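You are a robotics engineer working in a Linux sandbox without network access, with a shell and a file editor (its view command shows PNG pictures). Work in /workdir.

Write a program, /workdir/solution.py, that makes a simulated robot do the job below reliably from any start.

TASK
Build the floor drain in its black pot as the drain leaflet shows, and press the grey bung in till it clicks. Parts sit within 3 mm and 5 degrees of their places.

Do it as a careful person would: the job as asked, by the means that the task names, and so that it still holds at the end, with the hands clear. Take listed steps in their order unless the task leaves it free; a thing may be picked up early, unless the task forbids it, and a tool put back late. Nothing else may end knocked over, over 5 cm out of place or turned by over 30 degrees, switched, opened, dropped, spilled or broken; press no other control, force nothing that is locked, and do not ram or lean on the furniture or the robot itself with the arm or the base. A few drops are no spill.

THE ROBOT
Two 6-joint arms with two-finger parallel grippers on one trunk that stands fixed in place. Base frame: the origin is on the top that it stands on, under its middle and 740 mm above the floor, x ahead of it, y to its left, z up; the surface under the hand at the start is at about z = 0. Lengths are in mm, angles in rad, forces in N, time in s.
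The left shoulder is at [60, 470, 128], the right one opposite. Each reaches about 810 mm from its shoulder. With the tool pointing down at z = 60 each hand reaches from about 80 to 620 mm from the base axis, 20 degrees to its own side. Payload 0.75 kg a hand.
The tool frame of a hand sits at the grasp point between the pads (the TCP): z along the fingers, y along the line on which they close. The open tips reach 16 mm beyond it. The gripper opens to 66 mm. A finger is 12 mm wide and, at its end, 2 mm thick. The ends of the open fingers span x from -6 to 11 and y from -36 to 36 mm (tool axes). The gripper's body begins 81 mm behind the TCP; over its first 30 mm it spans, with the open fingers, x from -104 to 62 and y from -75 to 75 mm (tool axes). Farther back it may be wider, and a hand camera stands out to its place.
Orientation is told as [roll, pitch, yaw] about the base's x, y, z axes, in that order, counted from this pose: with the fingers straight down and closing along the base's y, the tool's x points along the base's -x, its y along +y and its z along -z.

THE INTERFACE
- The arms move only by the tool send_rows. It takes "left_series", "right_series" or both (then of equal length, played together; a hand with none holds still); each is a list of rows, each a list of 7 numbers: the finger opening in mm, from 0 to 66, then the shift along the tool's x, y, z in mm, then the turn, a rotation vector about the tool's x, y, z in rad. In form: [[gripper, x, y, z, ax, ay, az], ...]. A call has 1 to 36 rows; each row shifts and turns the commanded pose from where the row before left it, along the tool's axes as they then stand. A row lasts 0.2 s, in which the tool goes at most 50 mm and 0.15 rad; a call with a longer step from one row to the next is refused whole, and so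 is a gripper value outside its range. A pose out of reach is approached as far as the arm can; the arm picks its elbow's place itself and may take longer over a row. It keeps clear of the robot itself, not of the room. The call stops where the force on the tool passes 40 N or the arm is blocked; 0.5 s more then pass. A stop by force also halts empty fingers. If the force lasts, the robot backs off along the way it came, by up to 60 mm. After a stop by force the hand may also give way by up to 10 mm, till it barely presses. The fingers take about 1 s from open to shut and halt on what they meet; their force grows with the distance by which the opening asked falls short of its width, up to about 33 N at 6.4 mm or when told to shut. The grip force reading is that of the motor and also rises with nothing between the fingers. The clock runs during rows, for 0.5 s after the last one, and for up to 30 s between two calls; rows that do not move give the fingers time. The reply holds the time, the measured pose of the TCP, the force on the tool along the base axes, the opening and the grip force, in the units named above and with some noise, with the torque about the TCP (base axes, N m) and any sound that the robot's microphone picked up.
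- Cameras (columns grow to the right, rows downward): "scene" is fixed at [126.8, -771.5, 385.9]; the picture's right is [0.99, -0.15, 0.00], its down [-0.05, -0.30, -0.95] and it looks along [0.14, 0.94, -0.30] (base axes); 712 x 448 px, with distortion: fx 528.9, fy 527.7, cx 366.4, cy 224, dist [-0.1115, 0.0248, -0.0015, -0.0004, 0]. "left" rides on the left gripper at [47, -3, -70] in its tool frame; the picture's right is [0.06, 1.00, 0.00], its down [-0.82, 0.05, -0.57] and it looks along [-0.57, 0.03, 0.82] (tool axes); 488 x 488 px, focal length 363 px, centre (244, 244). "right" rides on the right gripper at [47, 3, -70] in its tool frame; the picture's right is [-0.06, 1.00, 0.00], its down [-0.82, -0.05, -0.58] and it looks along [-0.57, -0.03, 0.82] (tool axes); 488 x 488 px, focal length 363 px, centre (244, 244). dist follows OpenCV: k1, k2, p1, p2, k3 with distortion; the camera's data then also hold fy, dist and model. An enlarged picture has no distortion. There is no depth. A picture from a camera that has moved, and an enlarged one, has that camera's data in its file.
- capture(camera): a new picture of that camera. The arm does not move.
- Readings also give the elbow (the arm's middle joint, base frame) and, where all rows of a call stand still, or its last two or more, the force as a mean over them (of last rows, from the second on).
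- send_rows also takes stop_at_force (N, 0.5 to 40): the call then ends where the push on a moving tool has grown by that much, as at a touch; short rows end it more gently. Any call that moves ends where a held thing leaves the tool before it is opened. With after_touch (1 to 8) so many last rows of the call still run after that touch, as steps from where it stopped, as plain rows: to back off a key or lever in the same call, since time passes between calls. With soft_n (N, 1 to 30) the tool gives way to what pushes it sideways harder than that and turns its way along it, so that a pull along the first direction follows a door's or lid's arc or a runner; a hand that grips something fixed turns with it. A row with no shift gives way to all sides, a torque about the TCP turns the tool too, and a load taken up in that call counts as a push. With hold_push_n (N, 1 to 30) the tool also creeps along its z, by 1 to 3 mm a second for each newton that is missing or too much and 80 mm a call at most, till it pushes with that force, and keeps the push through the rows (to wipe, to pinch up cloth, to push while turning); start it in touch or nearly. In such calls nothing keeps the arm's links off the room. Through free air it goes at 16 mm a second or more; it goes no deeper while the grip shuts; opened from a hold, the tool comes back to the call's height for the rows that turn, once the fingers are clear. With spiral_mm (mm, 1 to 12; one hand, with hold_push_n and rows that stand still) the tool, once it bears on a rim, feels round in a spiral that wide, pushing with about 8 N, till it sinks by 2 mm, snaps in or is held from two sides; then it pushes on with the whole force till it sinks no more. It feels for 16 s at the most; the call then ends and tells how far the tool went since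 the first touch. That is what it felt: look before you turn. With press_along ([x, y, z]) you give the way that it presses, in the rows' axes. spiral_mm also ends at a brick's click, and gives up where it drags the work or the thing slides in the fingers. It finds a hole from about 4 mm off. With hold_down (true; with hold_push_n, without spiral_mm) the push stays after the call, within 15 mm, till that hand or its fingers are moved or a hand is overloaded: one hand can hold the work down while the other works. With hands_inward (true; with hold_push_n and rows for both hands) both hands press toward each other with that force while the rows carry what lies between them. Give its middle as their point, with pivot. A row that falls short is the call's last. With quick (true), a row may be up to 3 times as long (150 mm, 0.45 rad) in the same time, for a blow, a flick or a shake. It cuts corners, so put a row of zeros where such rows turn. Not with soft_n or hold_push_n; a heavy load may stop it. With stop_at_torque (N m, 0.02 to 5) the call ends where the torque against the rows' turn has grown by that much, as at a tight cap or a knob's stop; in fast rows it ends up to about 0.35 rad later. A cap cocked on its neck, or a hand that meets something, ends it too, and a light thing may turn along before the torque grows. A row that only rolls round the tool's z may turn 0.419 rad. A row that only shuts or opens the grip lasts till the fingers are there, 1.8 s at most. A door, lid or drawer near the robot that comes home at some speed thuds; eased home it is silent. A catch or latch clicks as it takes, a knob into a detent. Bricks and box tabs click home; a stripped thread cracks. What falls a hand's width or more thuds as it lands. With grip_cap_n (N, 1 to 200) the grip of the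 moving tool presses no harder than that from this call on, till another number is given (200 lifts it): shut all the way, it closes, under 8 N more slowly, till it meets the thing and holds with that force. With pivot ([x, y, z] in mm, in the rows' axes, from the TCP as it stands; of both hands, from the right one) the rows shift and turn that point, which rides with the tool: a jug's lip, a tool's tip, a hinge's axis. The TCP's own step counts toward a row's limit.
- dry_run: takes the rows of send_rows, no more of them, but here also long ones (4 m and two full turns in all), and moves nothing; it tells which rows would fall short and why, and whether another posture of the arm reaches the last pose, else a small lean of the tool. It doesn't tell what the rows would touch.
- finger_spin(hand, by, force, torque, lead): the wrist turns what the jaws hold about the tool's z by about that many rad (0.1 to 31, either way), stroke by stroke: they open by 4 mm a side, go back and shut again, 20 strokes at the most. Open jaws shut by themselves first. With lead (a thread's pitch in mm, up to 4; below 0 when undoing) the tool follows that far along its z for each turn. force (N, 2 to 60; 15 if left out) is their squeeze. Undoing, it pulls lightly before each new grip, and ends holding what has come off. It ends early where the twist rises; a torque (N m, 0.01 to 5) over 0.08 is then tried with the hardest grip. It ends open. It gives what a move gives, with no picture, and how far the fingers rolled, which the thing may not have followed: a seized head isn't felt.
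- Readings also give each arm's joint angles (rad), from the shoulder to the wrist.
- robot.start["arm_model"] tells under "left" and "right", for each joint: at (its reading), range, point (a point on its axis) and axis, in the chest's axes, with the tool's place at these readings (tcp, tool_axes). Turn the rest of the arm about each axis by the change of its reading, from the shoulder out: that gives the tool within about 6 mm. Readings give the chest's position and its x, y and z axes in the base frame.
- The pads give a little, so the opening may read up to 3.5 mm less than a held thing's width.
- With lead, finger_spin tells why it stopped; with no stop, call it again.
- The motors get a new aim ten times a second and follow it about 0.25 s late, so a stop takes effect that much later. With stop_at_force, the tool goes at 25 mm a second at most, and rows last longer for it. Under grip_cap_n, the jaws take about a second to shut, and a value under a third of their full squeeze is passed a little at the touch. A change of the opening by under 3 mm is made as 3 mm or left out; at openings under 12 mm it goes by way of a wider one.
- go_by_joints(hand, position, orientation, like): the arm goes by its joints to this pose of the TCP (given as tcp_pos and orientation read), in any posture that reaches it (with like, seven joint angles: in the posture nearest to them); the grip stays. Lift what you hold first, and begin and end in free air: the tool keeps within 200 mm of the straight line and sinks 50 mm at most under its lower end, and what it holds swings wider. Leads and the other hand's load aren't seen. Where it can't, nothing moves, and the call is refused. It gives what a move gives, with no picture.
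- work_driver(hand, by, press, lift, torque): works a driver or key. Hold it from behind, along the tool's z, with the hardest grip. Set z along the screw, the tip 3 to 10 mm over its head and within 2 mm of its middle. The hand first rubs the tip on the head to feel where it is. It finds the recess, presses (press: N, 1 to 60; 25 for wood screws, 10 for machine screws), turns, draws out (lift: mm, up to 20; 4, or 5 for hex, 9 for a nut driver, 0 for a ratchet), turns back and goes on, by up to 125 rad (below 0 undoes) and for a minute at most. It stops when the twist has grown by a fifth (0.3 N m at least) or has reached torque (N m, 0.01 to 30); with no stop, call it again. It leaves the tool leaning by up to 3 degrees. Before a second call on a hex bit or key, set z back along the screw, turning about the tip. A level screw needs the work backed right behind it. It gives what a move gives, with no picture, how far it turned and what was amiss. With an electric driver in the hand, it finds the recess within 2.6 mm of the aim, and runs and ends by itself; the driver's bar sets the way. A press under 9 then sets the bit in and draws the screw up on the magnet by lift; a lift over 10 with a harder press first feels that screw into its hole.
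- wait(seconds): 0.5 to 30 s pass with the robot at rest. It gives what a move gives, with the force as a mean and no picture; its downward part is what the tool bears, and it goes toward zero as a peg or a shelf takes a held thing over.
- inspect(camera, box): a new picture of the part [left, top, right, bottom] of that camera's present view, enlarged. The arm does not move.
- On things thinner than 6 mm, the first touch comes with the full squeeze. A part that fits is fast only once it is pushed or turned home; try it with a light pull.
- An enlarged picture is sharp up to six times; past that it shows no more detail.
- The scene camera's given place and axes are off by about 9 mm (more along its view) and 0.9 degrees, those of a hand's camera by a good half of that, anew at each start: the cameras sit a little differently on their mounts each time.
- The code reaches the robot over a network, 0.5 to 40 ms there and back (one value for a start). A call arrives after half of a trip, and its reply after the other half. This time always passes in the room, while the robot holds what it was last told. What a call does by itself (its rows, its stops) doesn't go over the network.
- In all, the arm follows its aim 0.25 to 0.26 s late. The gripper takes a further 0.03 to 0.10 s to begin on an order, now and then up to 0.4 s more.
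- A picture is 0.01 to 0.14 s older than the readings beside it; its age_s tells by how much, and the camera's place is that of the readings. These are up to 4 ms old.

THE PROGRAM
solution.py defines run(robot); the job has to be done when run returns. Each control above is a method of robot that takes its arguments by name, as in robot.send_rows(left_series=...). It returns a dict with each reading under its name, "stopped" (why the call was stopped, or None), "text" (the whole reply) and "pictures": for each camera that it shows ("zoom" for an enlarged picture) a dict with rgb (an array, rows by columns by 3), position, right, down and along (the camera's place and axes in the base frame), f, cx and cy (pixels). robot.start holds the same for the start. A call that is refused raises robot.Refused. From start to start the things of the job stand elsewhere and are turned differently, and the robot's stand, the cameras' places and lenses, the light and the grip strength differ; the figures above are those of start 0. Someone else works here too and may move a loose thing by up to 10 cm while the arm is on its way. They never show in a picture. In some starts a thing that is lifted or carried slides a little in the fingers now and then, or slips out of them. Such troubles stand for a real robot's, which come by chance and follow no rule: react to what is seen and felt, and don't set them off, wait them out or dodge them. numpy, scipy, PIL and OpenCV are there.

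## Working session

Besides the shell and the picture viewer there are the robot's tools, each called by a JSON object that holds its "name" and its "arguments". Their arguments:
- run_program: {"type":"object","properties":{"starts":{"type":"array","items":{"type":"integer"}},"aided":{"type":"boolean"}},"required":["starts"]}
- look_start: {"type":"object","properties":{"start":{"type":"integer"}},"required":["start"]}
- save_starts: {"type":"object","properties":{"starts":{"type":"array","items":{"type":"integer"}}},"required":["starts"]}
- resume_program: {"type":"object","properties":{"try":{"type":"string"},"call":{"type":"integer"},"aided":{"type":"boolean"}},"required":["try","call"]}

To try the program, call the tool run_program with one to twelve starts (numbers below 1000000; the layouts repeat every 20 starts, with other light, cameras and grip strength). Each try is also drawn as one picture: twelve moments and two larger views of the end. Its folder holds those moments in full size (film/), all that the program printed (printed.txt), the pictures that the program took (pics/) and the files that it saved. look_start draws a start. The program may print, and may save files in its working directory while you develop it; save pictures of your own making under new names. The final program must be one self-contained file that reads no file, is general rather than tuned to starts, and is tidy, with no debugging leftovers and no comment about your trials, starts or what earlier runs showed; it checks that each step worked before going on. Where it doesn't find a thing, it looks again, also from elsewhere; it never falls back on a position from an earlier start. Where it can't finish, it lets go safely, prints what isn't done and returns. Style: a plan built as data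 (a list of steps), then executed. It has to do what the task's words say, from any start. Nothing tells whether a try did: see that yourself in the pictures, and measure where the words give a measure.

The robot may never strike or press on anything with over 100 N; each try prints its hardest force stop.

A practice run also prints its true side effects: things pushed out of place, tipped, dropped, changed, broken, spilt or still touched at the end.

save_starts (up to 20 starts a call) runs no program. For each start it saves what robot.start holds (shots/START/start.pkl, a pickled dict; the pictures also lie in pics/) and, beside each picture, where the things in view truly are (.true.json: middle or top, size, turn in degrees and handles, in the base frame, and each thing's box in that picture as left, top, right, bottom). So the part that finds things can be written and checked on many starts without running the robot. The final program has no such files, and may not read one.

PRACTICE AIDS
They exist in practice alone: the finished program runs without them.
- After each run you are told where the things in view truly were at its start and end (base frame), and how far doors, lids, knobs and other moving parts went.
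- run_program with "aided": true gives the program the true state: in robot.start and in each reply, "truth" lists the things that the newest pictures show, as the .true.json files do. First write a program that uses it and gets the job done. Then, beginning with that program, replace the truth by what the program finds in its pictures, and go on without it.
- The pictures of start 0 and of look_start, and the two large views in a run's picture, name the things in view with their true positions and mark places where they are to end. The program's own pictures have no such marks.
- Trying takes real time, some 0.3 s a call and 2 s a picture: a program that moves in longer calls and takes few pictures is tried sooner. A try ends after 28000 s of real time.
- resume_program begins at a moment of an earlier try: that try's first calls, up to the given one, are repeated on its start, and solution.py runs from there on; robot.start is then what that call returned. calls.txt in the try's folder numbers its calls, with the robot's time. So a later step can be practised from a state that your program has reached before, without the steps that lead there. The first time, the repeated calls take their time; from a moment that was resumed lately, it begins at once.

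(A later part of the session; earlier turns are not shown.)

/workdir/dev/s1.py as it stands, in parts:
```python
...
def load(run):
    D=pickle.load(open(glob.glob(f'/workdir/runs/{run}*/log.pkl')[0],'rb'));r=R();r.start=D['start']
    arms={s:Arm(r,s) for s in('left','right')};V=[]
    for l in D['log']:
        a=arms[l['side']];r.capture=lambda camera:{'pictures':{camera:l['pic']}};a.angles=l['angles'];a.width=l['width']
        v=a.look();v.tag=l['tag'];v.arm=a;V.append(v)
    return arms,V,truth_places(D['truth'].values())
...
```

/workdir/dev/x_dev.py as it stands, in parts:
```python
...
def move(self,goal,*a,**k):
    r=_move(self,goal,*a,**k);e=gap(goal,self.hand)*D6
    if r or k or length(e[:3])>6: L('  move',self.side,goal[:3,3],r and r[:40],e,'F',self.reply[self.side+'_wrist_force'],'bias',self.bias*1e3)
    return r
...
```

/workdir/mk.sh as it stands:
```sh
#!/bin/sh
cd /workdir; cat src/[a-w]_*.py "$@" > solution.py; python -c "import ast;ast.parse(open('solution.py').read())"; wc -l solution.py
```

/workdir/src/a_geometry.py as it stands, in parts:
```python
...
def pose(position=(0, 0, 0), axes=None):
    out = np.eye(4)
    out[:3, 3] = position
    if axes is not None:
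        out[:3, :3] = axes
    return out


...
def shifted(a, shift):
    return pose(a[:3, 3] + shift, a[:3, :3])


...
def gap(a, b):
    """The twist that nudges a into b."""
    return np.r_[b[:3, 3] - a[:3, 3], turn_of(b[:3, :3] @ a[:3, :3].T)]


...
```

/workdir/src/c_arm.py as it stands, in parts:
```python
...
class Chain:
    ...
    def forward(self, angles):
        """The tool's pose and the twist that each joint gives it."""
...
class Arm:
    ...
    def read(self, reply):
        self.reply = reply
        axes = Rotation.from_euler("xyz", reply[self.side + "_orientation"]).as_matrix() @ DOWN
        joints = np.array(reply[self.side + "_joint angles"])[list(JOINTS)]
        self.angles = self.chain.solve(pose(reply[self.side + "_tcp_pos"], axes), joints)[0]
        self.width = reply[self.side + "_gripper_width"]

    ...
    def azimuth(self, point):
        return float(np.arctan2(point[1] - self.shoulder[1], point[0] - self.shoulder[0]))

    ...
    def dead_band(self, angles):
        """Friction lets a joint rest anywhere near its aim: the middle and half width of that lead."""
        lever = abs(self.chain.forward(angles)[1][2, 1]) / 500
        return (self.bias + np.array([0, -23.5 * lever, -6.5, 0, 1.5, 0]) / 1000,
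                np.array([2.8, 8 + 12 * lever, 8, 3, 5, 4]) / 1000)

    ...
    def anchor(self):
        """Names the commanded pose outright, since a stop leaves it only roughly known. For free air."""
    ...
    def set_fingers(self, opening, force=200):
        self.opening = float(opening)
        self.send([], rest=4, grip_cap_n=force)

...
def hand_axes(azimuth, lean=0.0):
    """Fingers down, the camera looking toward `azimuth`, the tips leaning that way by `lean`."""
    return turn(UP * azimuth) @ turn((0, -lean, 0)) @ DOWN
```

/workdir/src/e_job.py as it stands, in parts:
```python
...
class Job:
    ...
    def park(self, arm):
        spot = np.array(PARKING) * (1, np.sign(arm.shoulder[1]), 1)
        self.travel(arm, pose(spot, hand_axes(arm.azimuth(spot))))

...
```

{"name": "run_program", "arguments": {"starts": [0,1,5]}}

```text
start 0: the program ran to its end; ended at 78 s after 44 calls; force stops 0; side effects: none; picture: runs/011_start0/film.png
truly, at the start (base frame, mm): trap cup middle [303.0, 187.0, 33.0], turned -16.0 degrees; rubber collar middle [194.0, 256.0, 18.0], turned 12.0 degrees; square frame middle [420.0, 200.0, 28.0], turned -90.0 degrees; dip tube middle [255.0, -135.0, 40.0], turned -90.0 degrees; hair basket middle [245.0, -260.0, 19.0], turned -90.0 degrees; steel grate middle [415.0, -145.0, 26.0], turned -90.0 degrees; hose bung middle [317.0, -263.0, 25.0], turned 27.0 degrees; drain pot middle [329.0, 0.0, 40.0], turned -90.0 degrees; drain board middle [340.0, 0.0, 13.0], turned -90.0 degrees; drain leaflet middle [610.0, 0.0, 133.0], turned -90.0 degrees; microfibre cloth middle [409.0, -483.0, 20.0], its own corners [[382.0, -383.0, 3.0], [389.0, -523.0, 2.0], [377.0, -576.0, 27.0], [500.0, -371.0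, 2.0]], 31% lying open
truly, at the end (base frame, mm): trap cup middle [303.0, 187.0, 33.0], turned -16.0 degrees; rubber collar middle [194.0, 256.0, 18.0], turned 12.0 degrees; square frame middle [420.0, 200.0, 28.0], turned -90.0 degrees; dip tube middle [255.0, -135.0, 40.0], turned -90.0 degrees; hair basket middle [245.0, -260.0, 19.0], turned -90.0 degrees; steel grate middle [415.0, -145.0, 26.0], turned -90.0 degrees; hose bung middle [317.0, -263.0, 25.0], turned 27.0 degrees; drain pot middle [329.0, 0.0, 40.0], turned -90.0 degrees; drain board middle [340.0, 0.0, 13.0], turned -90.0 degrees; microfibre cloth middle [409.0, -483.0, 20.0], its own corners [[382.0, -383.0, 3.0], [389.0, -523.0, 2.0], [377.0, -576.0, 27.0], [500.0, -371.0, 2.0]], 31% lying open; drain leaflet middle [610.0, 0.0, 133.0], turned -90.0 degrees
moved [-0.1  1.4  0.4  0.6  0.1 -0.2] miss [-0.2  1.1  0.9  0.1  0.1  0. ]
   lead [-1.2 17.4  8.4  2.3  7.7 -1.8] moved [ 0.3 -0.9  4.6  3.3  6.9  1.9] miss [ 1.3 -1.   1.8 -0.4 -0.3 -0.1]
   lead [ -1.4 -15.2  -8.3  -4.   -5.6  -5.5] moved [-0.7  2.  -2.7  0.2  1.7 -7.8] miss [ 0.9 -0.8  2.  -0.4 -0.3  0.3]
   lead [ -0.7 -20.1  -5.6  -6.3 -10.6   7.2] moved [ 0.5  0.  -1.7 -7.9 -0.   8.4] miss [-0.5 -0.8  1.5 -0.5  0.2 -0.1]
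   lead [ -1.1 -23.1   6.4   6.3 -14.   -5.2] moved [-0.1  0.4 -2.   4.8  0.1 -0.7] miss [ 0.2 -0.1  1.1 -0.3 -0.1 -0.1]
 settle True
 centre
   lead [ 0.  0. -0.  0. -0.  0.] moved [-0.1 -0.2 -0.6  1.2  4.6 -0.3] miss [ 0.6 -0.8  0.8 -0.5 -0.2 -0.1]
   lead [ 0.1  0.2  0.6 -1.2 -4.6  0.3] moved [ 0.4 -0.9  0.2 -0.6 -1.2  0.4] miss [ 0.6 -0.6  0.4 -0.4 -0.1 -0.1]
 shoulder
   lead [-0.2 25.8  0.4 -0.6 -3.5 -0.1] moved [-0.   4.4 -0.2  1.5  0.6  1.8] miss [ 0.9 -0.6  2.5 -0.6 -0.3 -0.2]
   lead [-0.2 25.8  0.6 -2.1 -4.1 -1.9] moved [ 0.9  6.3 -1.4 -0.4  0.4  0.9] miss [ 1.2 -0.3  5.2 -0.9 -0.4 -0.2]
   lead [-1.1 25.8  1.9 -1.7 -4.5 -2.9] moved [-0.7  6.6 -0.8 -1.1  0.9 -0.6] miss [ 0.7 -0.5  8.2 -1.3 -0.4 -0.2]
[  -3.4   10.8 -492.7]
goal [300.  60. 125.] band [ 2.8 19.4  8.   3.   5.   4. ] miss [ -0.6  -0.2 -11.1  -0.2  -0.1   0.1]
 move
   lead [  1.4  11.9  41.4   1.1 -45.3   3. ] moved [ -0.8  -1.2  32.6   1.5 -40.2  -1. ] miss [-0.7 -0.2 -2.   0.2  0.1  0.1]
 rest
   lead [ 2.  12.8  8.4 -0.3 -5.   3.8] moved [-0.  -0.6  2.   0.  -1.4 -0. ] miss [-0.6 -0.4 -1.7  0.2  0.1  0.1]
   lead [ 2.1 13.4  6.4 -0.3 -3.7  3.8] moved [ 0.1  1.9 -2.4  0.6  2.4  0.1] miss [-0.5 -0.2 -1.5  0.2  0.   0.1]
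   lead [ 3.3 15.5  9.8 -3.2 -7.   6. ] moved [ 0.9 -0.2  1.  -0.6 -2.7  1. ] miss [-0.4  0.2 -1.3  0.2  0.1  0.1]
   lead [ 2.4 17.8  8.8 -2.6  4.8  6.6] moved [ 1.   1.1 -0.1 -0.7  3.4  1.1] miss [ 0.2 -0.2 -0.8  0.   0.   0.1]
 settle True
 centre
   lead [ 0. -0.  0.  0.  0.  0.] moved [-0.5  0.1  0.6  0.6  1.3 -0.6] miss [ 0.3 -0.6 -0.6 -0.1 -0.1  0.1]
   lead [ 0.5 -0.1 -0.6 -0.6 -1.3  0.6] moved [ 0.1  0.2 -1.  -0.   0.8  0.1] miss [ 0.3 -0.5 -0.8 -0.1 -0.1  0.1]
 shoulder
   lead [ 0.4 25.4  0.4 -0.6 -2.1  0.5] moved [-0.8  8.2 -0.3  0.7  1.3 -0.9] miss [ 0.2 -0.8  3.  -0.5 -0.4  0.1]
   lead [ 1.2 25.4  0.8 -1.3 -3.4  1.4] moved [ 0.6  1.3  2.9 -0.6 -6.2  0.7] miss [ 0.1 -0.3  4.5 -0.4 -0.3  0.1]
   lead [ 0.6 25.4 -2.2 -0.7  2.8  0.7] moved [ 0.2  3.8 -2.8 -0.4  1.2  0.3] miss [-0.1  0.1  5.5 -0.6 -0.3  0.1]
[  -4.3    7.4 -475.3]

start 1: the program ran to its end; ended at 80 s after 48 calls; force stops 0; side effects: none; picture: runs/011_start1/film.png
truly, at the start (base frame, mm): trap cup middle [203.0, 155.0, 33.0], turned 146.0 degrees; rubber collar middle [212.0, 272.0, 18.0], turned -100.0 degrees; square frame middle [420.0, 200.0, 28.0], turned -90.0 degrees; dip tube middle [255.0, -135.0, 40.0], turned -90.0 degrees; hair basket middle [245.0, -260.0, 19.0], turned -90.0 degrees; steel grate middle [388.0, -159.0, 26.0], turned -99.0 degrees; hose bung middle [197.0, 11.0, 25.0], turned -61.0 degrees; drain pot middle [329.0, 0.0, 40.0], turned -90.0 degrees; drain board middle [340.0, 0.0, 13.0], turned -90.0 degrees; drain leaflet middle [617.0, -3.0, 133.0], turned -90.0 degrees
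truly, at the end (base frame, mm): trap cup middle [203.0, 155.0, 33.0], turned 146.0 degrees; rubber collar middle [212.0, 272.0, 18.0], turned -100.0 degrees; square frame middle [420.0, 200.0, 28.0], turned -90.0 degrees; dip tube middle [255.0, -135.0, 40.0], turned -90.0 degrees; hair basket middle [245.0, -260.0, 19.0], turned -90.0 degrees; steel grate middle [388.0, -159.0, 26.0], turned -99.0 degrees; hose bung middle [197.0, 11.0, 25.0], turned -61.0 degrees; drain pot middle [329.0, 0.0, 40.0], turned -90.0 degrees; drain board middle [340.0, 0.0, 13.0], turned -90.0 degrees; microfibre cloth middle [409.0, -483.0, 20.0], its own corners [[382.0, -383.0, 3.0], [389.0, -523.0, 2.0], [377.0, -576.0, 27.0], [500.0, -371.0, 2.0]], 31% lying open; drain leaflet middle [617.0, -3.0, 133.0], turned -90.0 degrees
  lead [ 0.  0. -0.  0. -0.  0.] moved [-0.5  0.   0.3  0.6  1.6  1.4] miss [ 0.2 -0.2  0.8 -0.2 -0.3 -0.1]
   lead [ 0.5 -0.1 -0.3 -0.6 -1.6 -1.4] moved [ 0.9 -0.1 -0.2 -1.9  0.9  1.1] miss [ 0.3 -0.3  0.7 -0.2 -0.2 -0.1]
 shoulder
   lead [-0.4 25.8 -0.1  1.3 -2.5 -2.6] moved [-0.1  6.6 -0.4 -0.1  0.2 -0.1] miss [ 0.2 -0.3  3.8 -0.6 -0.3 -0.1]
   lead [-0.3 25.8  0.4  1.5 -2.7 -2.4] moved [ 0.   7.   2.6  0.1  0.9 -0. ] miss [ 0.5 -1.1  8.  -1.2 -0.5 -0.1]
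   lead [-0.3 25.8 -2.2  1.3 -3.6 -2.4] moved [ 0.3  3.3 -2.9 -0.6 -2.3  0.4] miss [ 0.2 -0.   8.8 -1.1 -0.4 -0.1]
[  -3.6   11.2 -493.2]
goal [300.  60. 125.] band [ 2.8 19.4  8.   3.   5.   4. ] miss [  0.    0.3 -12.    0.4   0.3   0.2]
 move
   lead [ -1.5  31.7  28.9   2.5 -29.2   2.6] moved [ -0.1   9.1  26.9   0.2 -31.9  -0.1] miss [0.1 0.1 0.3 0.2 0.2 0.2]
 rest
   lead [-1.3 22.2  5.   2.1 -1.2  2.5] moved [-0.  -0.5  2.5 -0.  -2.  -0. ] miss [ 0.2 -0.1  0.8  0.2  0.2  0.2]
   lead [-1.2 22.7  2.5  2.1  0.8  2.5] moved [-0.3  1.3  0.9  0.9  0.6  0.5] miss [ 0.4 -0.4  1.7  0.1  0.1  0.1]
   lead [ -0.9  23.1 -13.1   1.2  10.7   3.8] moved [ 0.8  2.5 -6.8 -1.8 12.1  1.1] miss [ 0.8 -1.   0.9 -0.4 -0.1  0.1]
   lead [-1.7 20.5 -6.3  3.  -8.5  4.4] moved [-0.5  1.5 -1.7  3.  -3.8 -0. ] miss [ 0.5  0.2  1.1 -0.1 -0.1  0. ]
   lead [-1.2 19.1 -4.6 -4.  -4.7  5.4] moved [-0.9  1.2 -3.3  1.3 -0.4 -1.1] miss [-0.1  0.9  0.7  0.1 -0.1  0. ]
   lead [-0.3 17.9 -1.3 -6.9  6.4  7.5] moved [ 0.1  0.1 -0.5 -7.5  6.9  1.4] miss [-0.7 -0.9  0.6 -0.5  0.1  0. ]
   lead [-0.4 17.8 -0.8  6.4 -5.6  6.1] moved [-0.2  0.6 -2.   4.2  1.2  3.1] miss [-0.2 -0.3  0.3 -0.3 -0.1 -0.2]
   lead [-0.2 17.2  1.2  3.5 -7.9 -5.5] moved [ 0.1 -0.3  0.5  2.9 -1.1 -5.3] miss [ 0.3  0.1  0.3 -0.2 -0.2  0.1]
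   lead [-0.4 17.5  0.7 -3.3 -6.8  4.5] moved [-0.2  0.2 -0.3 -0.   0.1 -0.2] miss [ 0.2  0.1  0.3 -0.2 -0.2  0.1]
 settle True
 centre
   lead [ 0.  0. -0. -0. -0. -0.] moved [ 0.5 -0.  -0.6 -0.7  5.   0.6] miss [ 0.7 -0.6  0.1 -0.4 -0.3  0.1]
   lead [-0.5 -0.   0.6  0.7 -5.  -0.6] moved [-0.  -1.  -0.1 -0.6 -0.8  0.1] miss [ 0.5 -0.5 -0.4 -0.4 -0.2  0.1]
 shoulder
   lead [-0.5 25.4  0.7  1.3 -4.2 -0.7] moved [ 0.5  3.9 -1.4 -0.7  2.   0.6] miss [ 0.6 -0.5  1.  -0.6 -0.3  0.1]
   lead [-1.  25.4  2.1  2.1 -6.2 -1.3] moved [-0.   1.8  0.7  0.7 -7.  -0.2] miss [ 0.1  0.6  2.1 -0.4 -0.2  0.1]
   lead [-0.9 25.4  1.4  1.3  0.8 -1.1] moved [-0.4  6.   0.2  0.1  4.3 -0.5] miss [ 0.4 -0.3  5.  -0.9 -0.5  0.1]
[  -4.     6.9 -474.5]

start 5: the program ran to its end; ended at 107 s after 76 calls; force stops 0; side effects: none; picture: runs/011_start5/film.png
truly, at the start (base frame, mm): trap cup middle [137.0, 118.0, 33.0], turned -177.0 degrees; rubber collar middle [159.0, 257.0, 18.0], turned -158.0 degrees; square frame middle [370.0, 250.0, 28.0], turned -90.0 degrees; dip tube middle [205.0, -85.0, 40.0], turned -90.0 degrees; hair basket middle [195.0, -210.0, 19.0], turned -90.0 degrees; steel grate middle [365.0, -95.0, 26.0], turned -90.0 degrees; hose bung middle [368.0, -227.0, 25.0], turned 46.0 degrees; drain pot middle [279.0, 50.0, 40.0], turned -90.0 degrees; drain board middle [290.0, 50.0, 13.0], turned -90.0 degrees; drain leaflet middle [565.0, 44.0, 133.0], turned -89.0 degrees; microfibre cloth middle [359.0, -433.0, 20.0], its own corners [[332.0, -333.0, 3.0], [339.0, -473.0, 2.0], [327.0, -526.0, 27.0], [450.0, -321.0, 2.0]], 31% lying open
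truly, at the end (base frame, mm): trap cup middle [137.0, 118.0, 33.0], turned -177.0 degrees; rubber collar middle [159.0, 257.0, 18.0], turned -158.0 degrees; square frame middle [370.0, 250.0, 28.0], turned -90.0 degrees; dip tube middle [205.0, -85.0, 40.0], turned -90.0 degrees; hair basket middle [195.0, -210.0, 19.0], turned -90.0 degrees; steel grate middle [365.0, -95.0, 26.0], turned -90.0 degrees; hose bung middle [368.0, -227.0, 25.0], turned 46.0 degrees; drain pot middle [279.0, 50.0, 40.0], turned -90.0 degrees; drain board middle [290.0, 50.0, 13.0], turned -90.0 degrees; drain leaflet middle [565.0, 44.0, 133.0], turned -89.0 degrees; microfibre cloth middle [359.0, -433.0, 20.0], its own corners [[332.0, -333.0, 3.0], [339.0, -473.0, 2.0], [327.0, -526.0, 27.0], [450.0, -321.0, 2.0]], 31% lying open
 -1.7 -0. ] miss [-0.7  1.2 -0.2 -0.   0.  -0.4]
   lead [ 0.1 15.1 11.1 -1.2 -6.  -9.6] moved [ 1.6  0.8  1.8 -1.6 -1.   1.8] miss [-0.2  1.2  0.7 -0.1  0.  -0.4]
   lead [ -1.5  14.4   9.3  -3.5   7.3 -16.2] moved [-1.1 -1.1  6.8 -1.1  0.9 -7.9] miss [ 0.1 -0.8  2.2 -0.5 -0.1  0. ]
   lead [ -0.4 -17.2   2.5   4.3  -6.3  -8.2] moved [ 0.3  0.2 -0.4 -0.6 -1.8 -0.6] miss [-0.1 -0.4  2.2 -0.4 -0.   0.1]
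   lead [ -0.7 -21.3   2.9   7.6  -5.9  -7.7] moved [-0.  -2.4 -1.3  8.2 -4.1 -0.4] miss [ 0.7  1.4  0.7  0.2 -0.2  0. ]
   lead [ -0.7 -18.9   4.2  -7.2   6.6   4.3] moved [ 0.2 -0.2 -1.  -1.3  3.7  6.4] miss [ 0.8  0.9  0.3  0.  -0.2 -0.3]
   lead [ -0.9 -18.7   5.2 -10.3   4.7  -6.2] moved [-0.4 -2.4  3.6 -5.5  1.6  0.5] miss [ 0.3 -0.8  0.2 -0.2 -0.  -0.3]
   lead [ -0.4 -16.3   1.6  -4.8  -6.8 -11. ] moved [ 0.5  0.1 -0.4 -4.2  0.6 -4.8] miss [-0.2 -1.1  0.1 -0.4  0.2  0. ]
   lead [ -0.9 -16.4   2.    5.3 -10.8  -6.2] moved [ 0.8 -0.2 -1.   0.1 -5.1  0.8] miss [-0.5  0.2 -0.3 -0.1  0.4  0. ]
   lead [ -1.7 -16.1   3.1   7.    5.2  -7. ] moved [-0.2 -3.5  5.7  4.1  0.8  1.1] miss [ 0.9 -0.8 -0.3 -0.1  0.1 -0.1]
   lead [ -1.5 -12.7  -2.6  -3.2  -7.5  -8.1] moved [-0.3 -1.2  1.2 -1.6 -1.7 -2. ] miss [ 0.5 -1.  -0.5 -0.   0.2  0. ]
   lead [ -1.2 -11.5  -3.8  -1.6  -9.7  -6. ] moved [ 0.2 -0.1 -0.9 -0.3  0.   0.2] miss [ 0.4 -0.8 -0.8 -0.   0.2  0. ]
   lead [ -1.4 -11.4  -2.9  -1.3 -12.6  -6.2] moved [  0.5  -0.1   0.3  -0.4 -11.5   0.6] miss [-0.6  1.2 -0.8  0.5  0.6  0. ]
   lead [ -1.8 -11.2  -3.2  -0.9   9.6  -6.8] moved [-0.4 -0.7  0.1  0.6  2.5 -0.5] miss [-0.4  0.7 -1.1  0.5  0.5  0. ]
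   lead [ -1.4 -10.5  -3.3  -1.5  11.1  -6.3] moved [-0.8 -1.5  0.7  1.4  8.8 -1. ] miss [ 0.5 -1.  -1.6  0.1  0.2  0. ]
   lead [ -0.7  19.6 -10.9   3.8   5.6  -5.3] moved [ 0.  -0.1 -0.2 -0.   0.3  2. ] miss [ 0.5 -1.  -1.7  0.1  0.2 -0.1]
 settle False
 centre
   lead [ 0. -0.  0.  0.  0.  0.] moved [ 0.4 -1.2  4.3 -0.  -3.1  0.4] miss [ 0.9 -1.3 -1.   0.1  0.2 -0.1]
   lead [-0.4  1.2 -4.3  0.   3.1 -0.4] moved [-0.2  0.1  0.1  0.6  1.7 -0.3] miss [ 1.1 -1.6 -0.9  0.   0.1 -0.1]
 shoulder
   lead [-0.2 25.4 -4.4 -0.6  1.4 -0.1] moved [-0.1  1.7  7.2  1.6 -7.2 -0.4] miss [ 1.5 -1.8  2.   0.  -0.  -0.1]
   lead [ -0.1  25.3 -11.6  -2.2   8.6   0.3] moved [ 0.6  0.7  0.6 -2.9 -0.4  1.2] miss [ 1.3 -2.   2.5 -0.1  0.1 -0.1]
   lead [ -0.7  25.3 -12.2   0.7   9.   -0.9] moved [-0.2  0.1 -0.5  0.   0.4 -0.2] miss [ 1.2 -2.   2.4 -0.1  0.1 -0.1]
[  -2.7    4.6 -472.7]
```

```bash
cd /workdir && cat > dev/x_exp2.py <<'E'


import pickle
np.set_printoptions(linewidth=200,suppress=True,precision=1)
def run(robot):
    job=Job(robot)
    for a in job.arms: job.park(a)
    arm=job.arms[0];rec=[]
    D6=np.array([1,1,1,57.3,57.3,57.3])
    s0=arm.send
    def send(aims,rest=0,**o):
        r=s0(aims,rest,**o)
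        w=np.r_[arm.reply['left_wrist_force'],arm.reply['left_torque']]
        tool,J=arm.chain.forward(arm.angles);J=J.copy();J[:3]/=1000
        rec.append(dict(aim=arm.aim.copy(),q=arm.angles.copy(),w=w,tau=J.T@w,anch=arm.anchored,tag=T[0],raw=arm.reply['left_joint angles'],stop=r,tool=tool))
        return r
    arm.send=send;T=['free']
    rng=np.random.default_rng(1)
    for p in [(310,0,160),(210,0,160),(300,150,160)]:
        p=np.array(p,float);g=pose(p,hand_axes(arm.azimuth(p)+0.3))
        arm.move(shifted(g,(0,0,20)));arm.anchor()
        for k in range(10):
            m,b=arm.dead_band(arm.angles)
            arm.send([arm.angles+m+b*rng.uniform(-1.5,1.5,6)],rest=2)
    # press on the board
    p=np.array([300,85,60.]);g=pose(p,hand_axes(arm.azimuth(p)))
    arm.set_fingers(0)
    arm.move(shifted(g,(0,0,60)));arm.move(g);T[0]='press'
    arm.move(shifted(g,(0,0,-40)),4)
    q0=arm.angles.copy();h0=arm.hand;a0=arm.aim.copy()
    tool,J=arm.chain.forward(q0);J=J.copy();J[:3]/=1000
    K=np.array([80,80,80,10,10,10.])
    for F in (3,6,10,15,20,25,30,33,15,0):
        aim=q0+arm.dead_band(q0)[0]+J.T@np.array([0,0,-F,0,0,0])/K
        r=arm.send([(arm.aim+aim)/2,aim],rest=2)
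        print(F,r,gap(h0,arm.hand)*D6,rec[-1]['w'],rec[-1]['tau'],(arm.aim-arm.angles)*1e3)
    arm.move(shifted(g,(0,0,40)))
    pickle.dump(rec,open('rec.pkl','wb'))
E
./mk.sh dev/x_exp2.py
```

```text
1059 solution.py
```

{"name": "run_program", "arguments": {"starts": [0,1]}}

```text
start 0: the program crashed; ended at 74 s after 48 calls; force stops 3, the hardest at 59 N; side effects: drain board is still touched; picture: runs/012_start0/film.png
truly, at the start (base frame, mm): trap cup middle [303.0, 187.0, 33.0], turned -16.0 degrees; rubber collar middle [194.0, 256.0, 18.0], turned 12.0 degrees; square frame middle [420.0, 200.0, 28.0], turned -90.0 degrees; dip tube middle [255.0, -135.0, 40.0], turned -90.0 degrees; hair basket middle [245.0, -260.0, 19.0], turned -90.0 degrees; steel grate middle [415.0, -145.0, 26.0], turned -90.0 degrees; hose bung middle [317.0, -263.0, 25.0], turned 27.0 degrees; drain pot middle [329.0, 0.0, 40.0], turned -90.0 degrees; drain board middle [340.0, 0.0, 13.0], turned -90.0 degrees; drain leaflet middle [610.0, 0.0, 133.0], turned -90.0 degrees; microfibre cloth middle [409.0, -483.0, 20.0], its own corners [[382.0, -383.0, 3.0], [389.0, -523.0, 2.0], [377.0, -576.0, 27.0], [500.0, -371.0, 2.0]], 31% lying open
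truly, at the end (base frame, mm): trap cup middle [303.0, 187.0, 33.0], turned -16.0 degrees; rubber collar middle [194.0, 256.0, 18.0], turned 12.0 degrees; square frame middle [420.0, 200.0, 28.0], turned -90.0 degrees; dip tube middle [255.0, -135.0, 40.0], turned -90.0 degrees; hair basket middle [245.0, -260.0, 19.0], turned -90.0 degrees; steel grate middle [415.0, -145.0, 26.0], turned -90.0 degrees; hose bung middle [317.0, -263.0, 25.0], turned 27.0 degrees; drain pot middle [329.0, 0.0, 40.0], turned -90.0 degrees; drain board middle [340.0, 0.0, 13.0], turned -90.0 degrees; microfibre cloth middle [409.0, -483.0, 20.0], its own corners [[382.0, -383.0, 3.0], [389.0, -523.0, 2.0], [377.0, -576.0, 27.0], [500.0, -371.0, 2.0]], 31% lying open; drain leaflet middle [610.0, 0.0, 133.0], turned -90.0 degrees
3 None [ 0.1 -0.  -0.  -0.1 -0.1  0.1] [ 1.  -1.4 15.9  0.3  0.1  0. ] [-0.  -7.1 -4.5 -0.1 -0.1 -0. ] [-0.8  3.3  1.7  0.5  1.8 -1.2]
6 None [ 0.1 -0.   0.1 -0.  -0.2  0.1] [ 1.3 -1.6 17.4 -0.  -0.  -0. ] [-0.1 -8.1 -5.3 -0.1 -0.5 -0. ] [-1.7 20.5 11.7  2.8  1.8 -3.2]
10 None [ 0.1  0.1  0.2 -0.1 -0.2  0.1] [ 3.9 -4.9 35.3  0.3  0.2  0. ] [ -0.3 -16.3 -11.2  -0.1  -1.    0. ] [-1.6 44.7 22.7  2.8  5.  -3.1]
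15 stopped in row 3 (left hand): the force on the tool passed its limit at 45 N (the readings are from after the stop); the commanded pose is now the measured one [-2.  -1.3  0.1 -0.2 -0.1 -0.2] [ 1.1 -1.9 -0.7  0.1  0.1  0. ] [ 0.   0.2 -0.4  0.1 -0.3  0. ] [ -1.  -14.7  -6.5   0.5  -1.2  -0.4]
20 stopped in row 3 (left hand): the force on the tool passed its limit at 54 N (the readings are from after the stop); the commanded pose is now the measured one [-1.1 -0.5  0.  -0.7 -0.2 -0.2] [-0.9  1.6  2.7 -0.1 -0.1  0. ] [-0.1 -1.2 -0.2  0.   0.2  0. ] [ -1.  -14.7  -6.5   0.5  -1.2  -0.4]
25 stopped in row 4 (left hand): the force on the tool passed its limit at 59 N (the readings are from after the stop); the commanded pose is now the measured one [-1.3  0.5  0.1 -0.3 -0.3 -0.2] [-0.5 -0.6  4.5  0.1  0.   0. ] [ 0.3 -2.  -1.2  0.1  0.   0. ] [ -1.  -14.6  -6.5   0.5  -1.2  -0.4]
Traceback (most recent call last):
  File "solution.py", line 1056, in run
    r=arm.send([(arm.aim+aim)/2,aim],rest=2)
  File "solution.py", line 1033, in send
    r=s0(aims,rest,**o)
  File "solution.py", line 572, in send
    self.read(self.robot.send_rows(**{self.side + "_series": rows[first:first + 36]}, **options))
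              ~~~~~~~~~~~~~~~~~~~~^^^^^^^^^^^^^^^^^^^^^^^^^^^^^^^^^^^^^^^^^^^^^^^^^^^^^^^^^^^^^^
Refused: row 1 steps farther than a row can; nothing moved

start 1: the program crashed; ended at 73 s after 48 calls; force stops 3, the hardest at 58 N; side effects: drain board is still touched; picture: runs/012_start1/film.png
truly, at the start (base frame, mm): trap cup middle [203.0, 155.0, 33.0], turned 146.0 degrees; rubber collar middle [212.0, 272.0, 18.0], turned -100.0 degrees; square frame middle [420.0, 200.0, 28.0], turned -90.0 degrees; dip tube middle [255.0, -135.0, 40.0], turned -90.0 degrees; hair basket middle [245.0, -260.0, 19.0], turned -90.0 degrees; steel grate middle [388.0, -159.0, 26.0], turned -99.0 degrees; hose bung middle [197.0, 11.0, 25.0], turned -61.0 degrees; drain pot middle [329.0, 0.0, 40.0], turned -90.0 degrees; drain board middle [340.0, 0.0, 13.0], turned -90.0 degrees; drain leaflet middle [617.0, -3.0, 133.0], turned -90.0 degrees
truly, at the end (base frame, mm): trap cup middle [203.0, 155.0, 33.0], turned 146.0 degrees; rubber collar middle [212.0, 272.0, 18.0], turned -100.0 degrees; square frame middle [420.0, 200.0, 28.0], turned -90.0 degrees; dip tube middle [255.0, -135.0, 40.0], turned -90.0 degrees; hair basket middle [245.0, -260.0, 19.0], turned -90.0 degrees; steel grate middle [388.0, -159.0, 26.0], turned -99.0 degrees; hose bung middle [197.0, 11.0, 25.0], turned -61.0 degrees; drain pot middle [329.0, 0.0, 40.0], turned -90.0 degrees; drain board middle [340.0, 0.0, 13.0], turned -90.0 degrees; microfibre cloth middle [409.0, -483.0, 20.0], its own corners [[382.0, -383.0, 3.0], [389.0, -523.0, 2.0], [377.0, -576.0, 27.0], [500.0, -371.0, 2.0]], 31% lying open; drain leaflet middle [617.0, -3.0, 133.0], turned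 -90.0 degrees
3 None [ 0.  -0.  -0.  -0.1 -0.1  0. ] [ 1.  -0.8 10.5  0.1  0.  -0. ] [-0.2 -4.8 -3.1 -0.1 -0.1 -0. ] [-0.3  2.2  1.9  0.   2.  -1. ]
6 None [ 0.  -0.  -0.  -0.1 -0.1  0. ] [ 2.1 -3.  19.7  0.2  0.1 -0. ] [-0.1 -9.1 -6.3 -0.1 -0.6 -0. ] [-0.3 19.2 11.9 -0.   2.3 -1. ]
10 None [ 0.   0.  -0.  -0.1 -0.1  0. ] [ 3.  -7.2 33.6  0.3  0.2  0. ] [  0.5 -15.6 -11.2   0.3  -1.2   0. ] [-0.3 42.4 24.1 -0.   4.1 -1. ]
15 stopped in row 3 (left hand): the force on the tool passed its limit at 47 N (the readings are from after the stop); the commanded pose is now the measured one [ 0.6  0.5  0.3 -0.1 -0.2  0. ] [ 1.  -1.   3.5  0.2  0.1 -0. ] [-0.1 -1.5 -1.2 -0.1 -0.1 -0. ] [ -0.3 -16.   -6.    0.   -1.1  -1. ]
20 stopped in row 4 (left hand): the force on the tool passed its limit at 58 N (the readings are from after the stop); the commanded pose is now the measured one [ 0.5  0.5  0.3 -0.1 -0.2  0. ] [0.1 0.8 5.9 0.1 0.1 0. ] [-0.2 -2.5 -1.2 -0.   0.2  0. ] [ -0.3 -15.9  -6.    0.   -1.1  -1. ]
25 stopped in row 3 (left hand): the force on the tool passed its limit at 48 N (the readings are from after the stop); the commanded pose is now the measured one [ 0.5  0.5  0.3 -0.2 -0.4  0. ] [-0.6  0.2  6.1  0.   0.1  0. ] [ 0.2 -2.6 -1.4  0.1  0.2  0. ] [ -0.3 -15.9  -6.    0.   -1.1  -1. ]
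Traceback (most recent call last):
  File "solution.py", line 1056, in run
    r=arm.send([(arm.aim+aim)/2,aim],rest=2)
  File "solution.py", line 1033, in send
    r=s0(aims,rest,**o)
  File "solution.py", line 572, in send
    self.read(self.robot.send_rows(**{self.side + "_series": rows[first:first + 36]}, **options))
              ~~~~~~~~~~~~~~~~~~~~^^^^^^^^^^^^^^^^^^^^^^^^^^^^^^^^^^^^^^^^^^^^^^^^^^^^^^^^^^^^^^
Refused: row 1 steps farther than a row can; nothing moved
```

```bash
cd /workdir && python - <<'E'
s=open('dev/x_exp2.py').read()
s=s.replace("K=np.array([80,80,80,10,10,10.])","K=np.array([280,280,350,60,60,60.])").replace("(3,6,10,15,20,25,30,33,15,0)","(0,3,6,10,15,20,25,30,33,15,0,-5)")
s=s.replace("        print(F,r,","        pickle.dump(rec,open('rec.pkl','wb'));print(F,r,")
open('dev/x_exp2.py','w').write(s)
E
./mk.sh dev/x_exp2.py
```

```text
1059 solution.py
```

{"name": "run_program", "arguments": {"starts": [0]}}

```text
start 0: the program ran to its end; ended at 85 s after 54 calls; force stops 0; side effects: none; picture: runs/013_start0/film.png
truly, at the start (base frame, mm): trap cup middle [303.0, 187.0, 33.0], turned -16.0 degrees; rubber collar middle [194.0, 256.0, 18.0], turned 12.0 degrees; square frame middle [420.0, 200.0, 28.0], turned -90.0 degrees; dip tube middle [255.0, -135.0, 40.0], turned -90.0 degrees; hair basket middle [245.0, -260.0, 19.0], turned -90.0 degrees; steel grate middle [415.0, -145.0, 26.0], turned -90.0 degrees; hose bung middle [317.0, -263.0, 25.0], turned 27.0 degrees; drain pot middle [329.0, 0.0, 40.0], turned -90.0 degrees; drain board middle [340.0, 0.0, 13.0], turned -90.0 degrees; drain leaflet middle [610.0, 0.0, 133.0], turned -90.0 degrees; microfibre cloth middle [409.0, -483.0,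 20.0], its own corners [[382.0, -383.0, 3.0], [389.0, -523.0, 2.0], [377.0, -576.0, 27.0], [500.0, -371.0, 2.0]], 31% lying open
truly, at the end (base frame, mm): trap cup middle [303.0, 187.0, 33.0], turned -16.0 degrees; rubber collar middle [194.0, 256.0, 18.0], turned 12.0 degrees; square frame middle [420.0, 200.0, 28.0], turned -90.0 degrees; dip tube middle [255.0, -135.0, 40.0], turned -90.0 degrees; hair basket middle [245.0, -260.0, 19.0], turned -90.0 degrees; steel grate middle [415.0, -145.0, 26.0], turned -90.0 degrees; hose bung middle [317.0, -263.0, 25.0], turned 27.0 degrees; drain pot middle [329.0, 0.0, 40.0], turned -90.0 degrees; drain board middle [340.0, 0.0, 13.0], turned -90.0 degrees; microfibre cloth middle [409.0, -483.0, 20.0], its own corners [[382.0, -383.0, 3.0], [389.0, -523.0, 2.0], [377.0, -576.0, 27.0], [500.0, -371.0, 2.0]], 31% lying open; drain leaflet middle [610.0, 0.0, 133.0], turned -90.0 degrees
0 None [ 0.1 -0.  -0.  -0.   0.  -0. ] [ 1.3 -1.8  5.1  0.1  0.1  0. ] [-0.1 -2.4 -1.9  0.  -0.3  0. ] [  0.8 -18.5  -2.9  -0.1  -3.7   1.4]
3 None [ 0.  -0.  -0.   0.1 -0.1  0. ] [0.8 0.2 5.1 0.2 0.1 0. ] [-0.4 -2.1 -1.2 -0.2  0.1 -0. ] [ -0.2 -13.5  -0.9   2.2  -3.6  -0.7]
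6 None [-0.   0.  -0.   0.1 -0.1  0. ] [ 1.  -1.1  8.9  0.2  0.2  0. ] [-0.1 -3.9 -2.6  0.  -0.1  0. ] [-0.2 -8.6  1.4  2.2 -3.5 -0.7]
10 None [ 0.1  0.   0.  -0.   0.  -0. ] [-0.9  1.1  8.5 -0.   0.   0. ] [ 0.1 -3.7 -1.8  0.1  0.3  0. ] [ 0.8 -2.3  4.7 -0.1 -3.6  1.4]
15 None [ 0.  -0.   0.1 -0.1 -0.1 -0. ] [ 0.3 -1.6 14.6  0.2  0.1  0. ] [ 0.3 -6.6 -4.2  0.1 -0.1  0. ] [ 0.7  7.3  6.3 -0.1 -0.8  1.2]
20 None [ 0.  -0.   0.1 -0.1 -0.1 -0. ] [ 2.4 -3.2 19.5  0.2  0.1 -0. ] [-0.1 -9.  -6.3 -0.1 -0.6 -0. ] [ 0.7 15.4 10.1 -0.1 -0.7  1.2]
25 None [ 0.   0.1  0.1 -0.2 -0.1 -0. ] [ 3.2 -3.  20.9  0.2  0.1 -0.1] [-0.5 -9.8 -6.8 -0.2 -0.7 -0.1] [ 0.8 25.  11.5 -0.1  2.3  1.4]
30 None [ 0.   0.1  0.1 -0.4 -0.1 -0. ] [ 2.9 -4.9 29.   0.2  0.1 -0.1] [  0.1 -13.5  -9.4  -0.   -0.9  -0. ] [ 1.7 34.2 13.2 -2.4  5.3  3.4]
33 None [-0.   0.2  0.1 -0.3 -0.1 -0.1] [ 3.4 -4.1 31.1  0.2  0.2  0. ] [ -0.3 -14.4  -9.8  -0.   -0.8   0. ] [ 1.8 38.8 16.1 -2.4  4.1  5.5]
15 None [ 0.   0.1  0.1 -0.2 -0.2 -0.1] [ 0.5 -1.3 11.2 -0.1 -0.   0. ] [ 0.1 -5.3 -3.5  0.1 -0.4  0. ] [ 0.8  9.3  2.9 -0.1  3.6  3.4]
0 None [-0.3  0.2 -0.  -0.3  0.  -0.1] [-0.3  0.5 -0.9  0.   0.  -0. ] [ 0.   0.5  0.4  0.   0.1 -0. ] [  1.7 -15.1  -8.8  -3.5   2.7   5.9]
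-5 None [ 0.2 -0.3  0.9 -0.2 -0.2 -0.2] [-0.5 -0.2 -0.4  0.1  0.1  0. ] [0.2 0.3 0.3 0.1 0.1 0. ] [  0.7 -23.2  -9.2  -0.1   0.2   4.3]
```

```bash
cd /workdir && python - <<'E'
import pickle,numpy as np,glob
np.set_printoptions(linewidth=200,suppress=True,precision=2)
rec=pickle.load(open(sorted(glob.glob('runs/*_start0/rec.pkl'))[-1],'rb'))
R=[r for r in rec if r['anch'] and r['tag']=='free']
L=np.array([r['aim']-r['q'] for r in R]);T=np.array([r['tau'] for r in R])
for j in range(6):
    A=np.c_[L[:,j],np.ones(len(L))];c=np.linalg.lstsq(A,T[:,j],rcond=None)[0];print(j,c,'res',np.std(T[:,j]-A@c),'lead std',L[:,j].std()*1e3,'tau std',T[:,j].std())
for r in R[:24]: print((r['aim']-r['q'])*1e3,r['tau'],r['w'][:3])
E
```

```text
0 [-9.12 -0.01] res 0.2452024472557215 lead std 2.037659138443554 tau std 0.2459063880779389
1 [-13.87  -0.42] res 0.7341413471916182 lead std 16.47288904681257 tau std 0.768855677146657
2 [-42.09  -0.88] res 1.3863198477799124 lead std 6.6490990992704155 tau std 1.4142919117377606
3 [-3.24 -0.01] res 0.11926699452772002 lead std 1.9821713519681656 tau std 0.11943977610122726
4 [-59.11  -0.55] res 1.0565359973040684 lead std 4.301301886310009 tau std 1.08669980184585
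5 [-1.74 -0.  ] res 0.023690871277055534 lead std 2.5219885899343435 tau std 0.02409598032461511
[  4.72 -13.05  -2.77  -1.13  -6.61  -2.96] [-0.05  1.35  2.87  0.04  2.49 -0.05] [-6.  11.7 -4. ]
[ 1.9  -6.61 -4.91  3.63 -1.06  1.94] [ 0.08 -0.56  0.24 -0.01  0.72 -0.02] [-1.5  2.6  1. ]
[  4.34 -34.96   0.87  -0.33  -2.55   1.98] [ 0.18  0.17 -0.69  0.13 -0.92 -0.02] [ 2.  -4.4  0.2]
[  0.2  -11.57 -17.71  -0.54   8.64  -1.48] [ 0.05 -1.19 -1.81 -0.01 -1.3   0.02] [ 3.3 -6.5  3.1]
[  1.01 -42.6   -7.85  -3.42  -1.47   3.13] [ 0.13  0.48 -0.79  0.08 -1.26 -0.03] [ 2.7 -5.5 -0.5]
[  2.55 -14.44  -5.57   0.82   0.56   5.88] [-0.26 -0.56 -0.89 -0.09 -0.64 -0.03] [ 2.2 -3.   1.5]
[  2.38 -52.71   1.6    1.91  -5.11   6.28] [-0.15  0.49 -1.29 -0.09 -1.88  0.03] [ 4.3 -7.7 -0.5]
[ -0.95 -25.17  -9.76  -1.7    6.47   2.57] [ 0.22 -0.95 -1.79  0.12 -1.39 -0.03] [ 3.3 -7.   2.6]
[  3.2  -44.87   1.51  -1.43  -3.05   3.32] [ 0.12 -0.68 -2.31  0.05 -2.16 -0.01] [  5.2 -10.3   2.3]
[ -0.83  -7.43 -21.31   1.98  11.73   2.66] [-0.26 -0.77 -1.08 -0.15 -0.7  -0.03] [ 2.3 -3.2  1.8]
[  0.63 -41.32 -13.93   1.39   5.72   1.74] [ 0.15 -0.51 -2.63  0.03 -2.52 -0.  ] [  6. -12.   2.]
[  4.07 -53.31   9.46   1.13  -6.78   1.09] [ 0.37 -0.45 -2.54  0.14 -2.08  0.04] [  2.4 -10.3   2. ]
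[ -0.7  -43.13  -5.97   1.78   4.82  -0.71] [-0.05 -0.86 -2.78  0.   -2.02 -0.01] [  3.3 -10.    3.1]
[ -1.06 -20.73  -9.84   3.6    6.21   1.8 ] [ 0.35 -0.74 -1.84  0.05 -1.16  0.01] [ 1.3 -6.5  2.5]
[  1.22 -32.92  -2.43  -1.66   0.87   2.69] [ 0.03 -0.47 -2.04  0.05 -1.61  0.01] [ 2.3 -7.6  1.7]
[  1.36 -10.68  -0.39  -1.07  -3.85  -1.12] [ 0.36  0.68  1.94  0.17  1.31 -0.01] [-2.8  6.6 -2.3]
[  2.71 -54.13   7.17  -0.79  -5.36   0.47] [-0.1   0.77 -0.89  0.   -1.33 -0.02] [ 2.  -5.6 -1.3]
[  3.28 -44.14  -2.54  -5.58  -1.34   0.37] [-0.48 -0.28 -1.59 -0.18 -1.26 -0.02] [ 2.9 -5.9  1.3]
[ -2.32 -22.17  -2.82   2.35   0.56  -0.15] [-0.33 -0.94 -2.   -0.23 -1.21 -0.01] [ 2.6 -6.1  2.8]
[  1.66 -21.58  -0.89  -0.69   1.27  -1.42] [ 0.11 -1.   -1.81  0.01 -1.    0.01] [ 1.4 -5.4  2.8]
[  2.26 -44.55  -5.98  -3.19  -4.99   0.93] [-0.23  1.2   0.08 -0.1  -0.51 -0.02] [ 1.4 -2.9 -1.9]
[  1.21 -47.65  -3.17  -1.68  -0.96  -0.29] [-0.39  1.28 -0.24 -0.17 -0.99 -0.04] [ 2.1 -4.  -2.4]
[ -4.38 -33.82  -6.72   3.31   3.23  -3.26] [-0.02 -0.41 -2.22  0.03 -1.27  0.04] [ 4.2 -5.7  2.3]
[ 0.8  -2.58 -5.99  0.05  2.64 -0.7 ] [-0.14 -0.67 -0.81 -0.12 -0.17  0.04] [ 0.9 -0.8  2. ]
```

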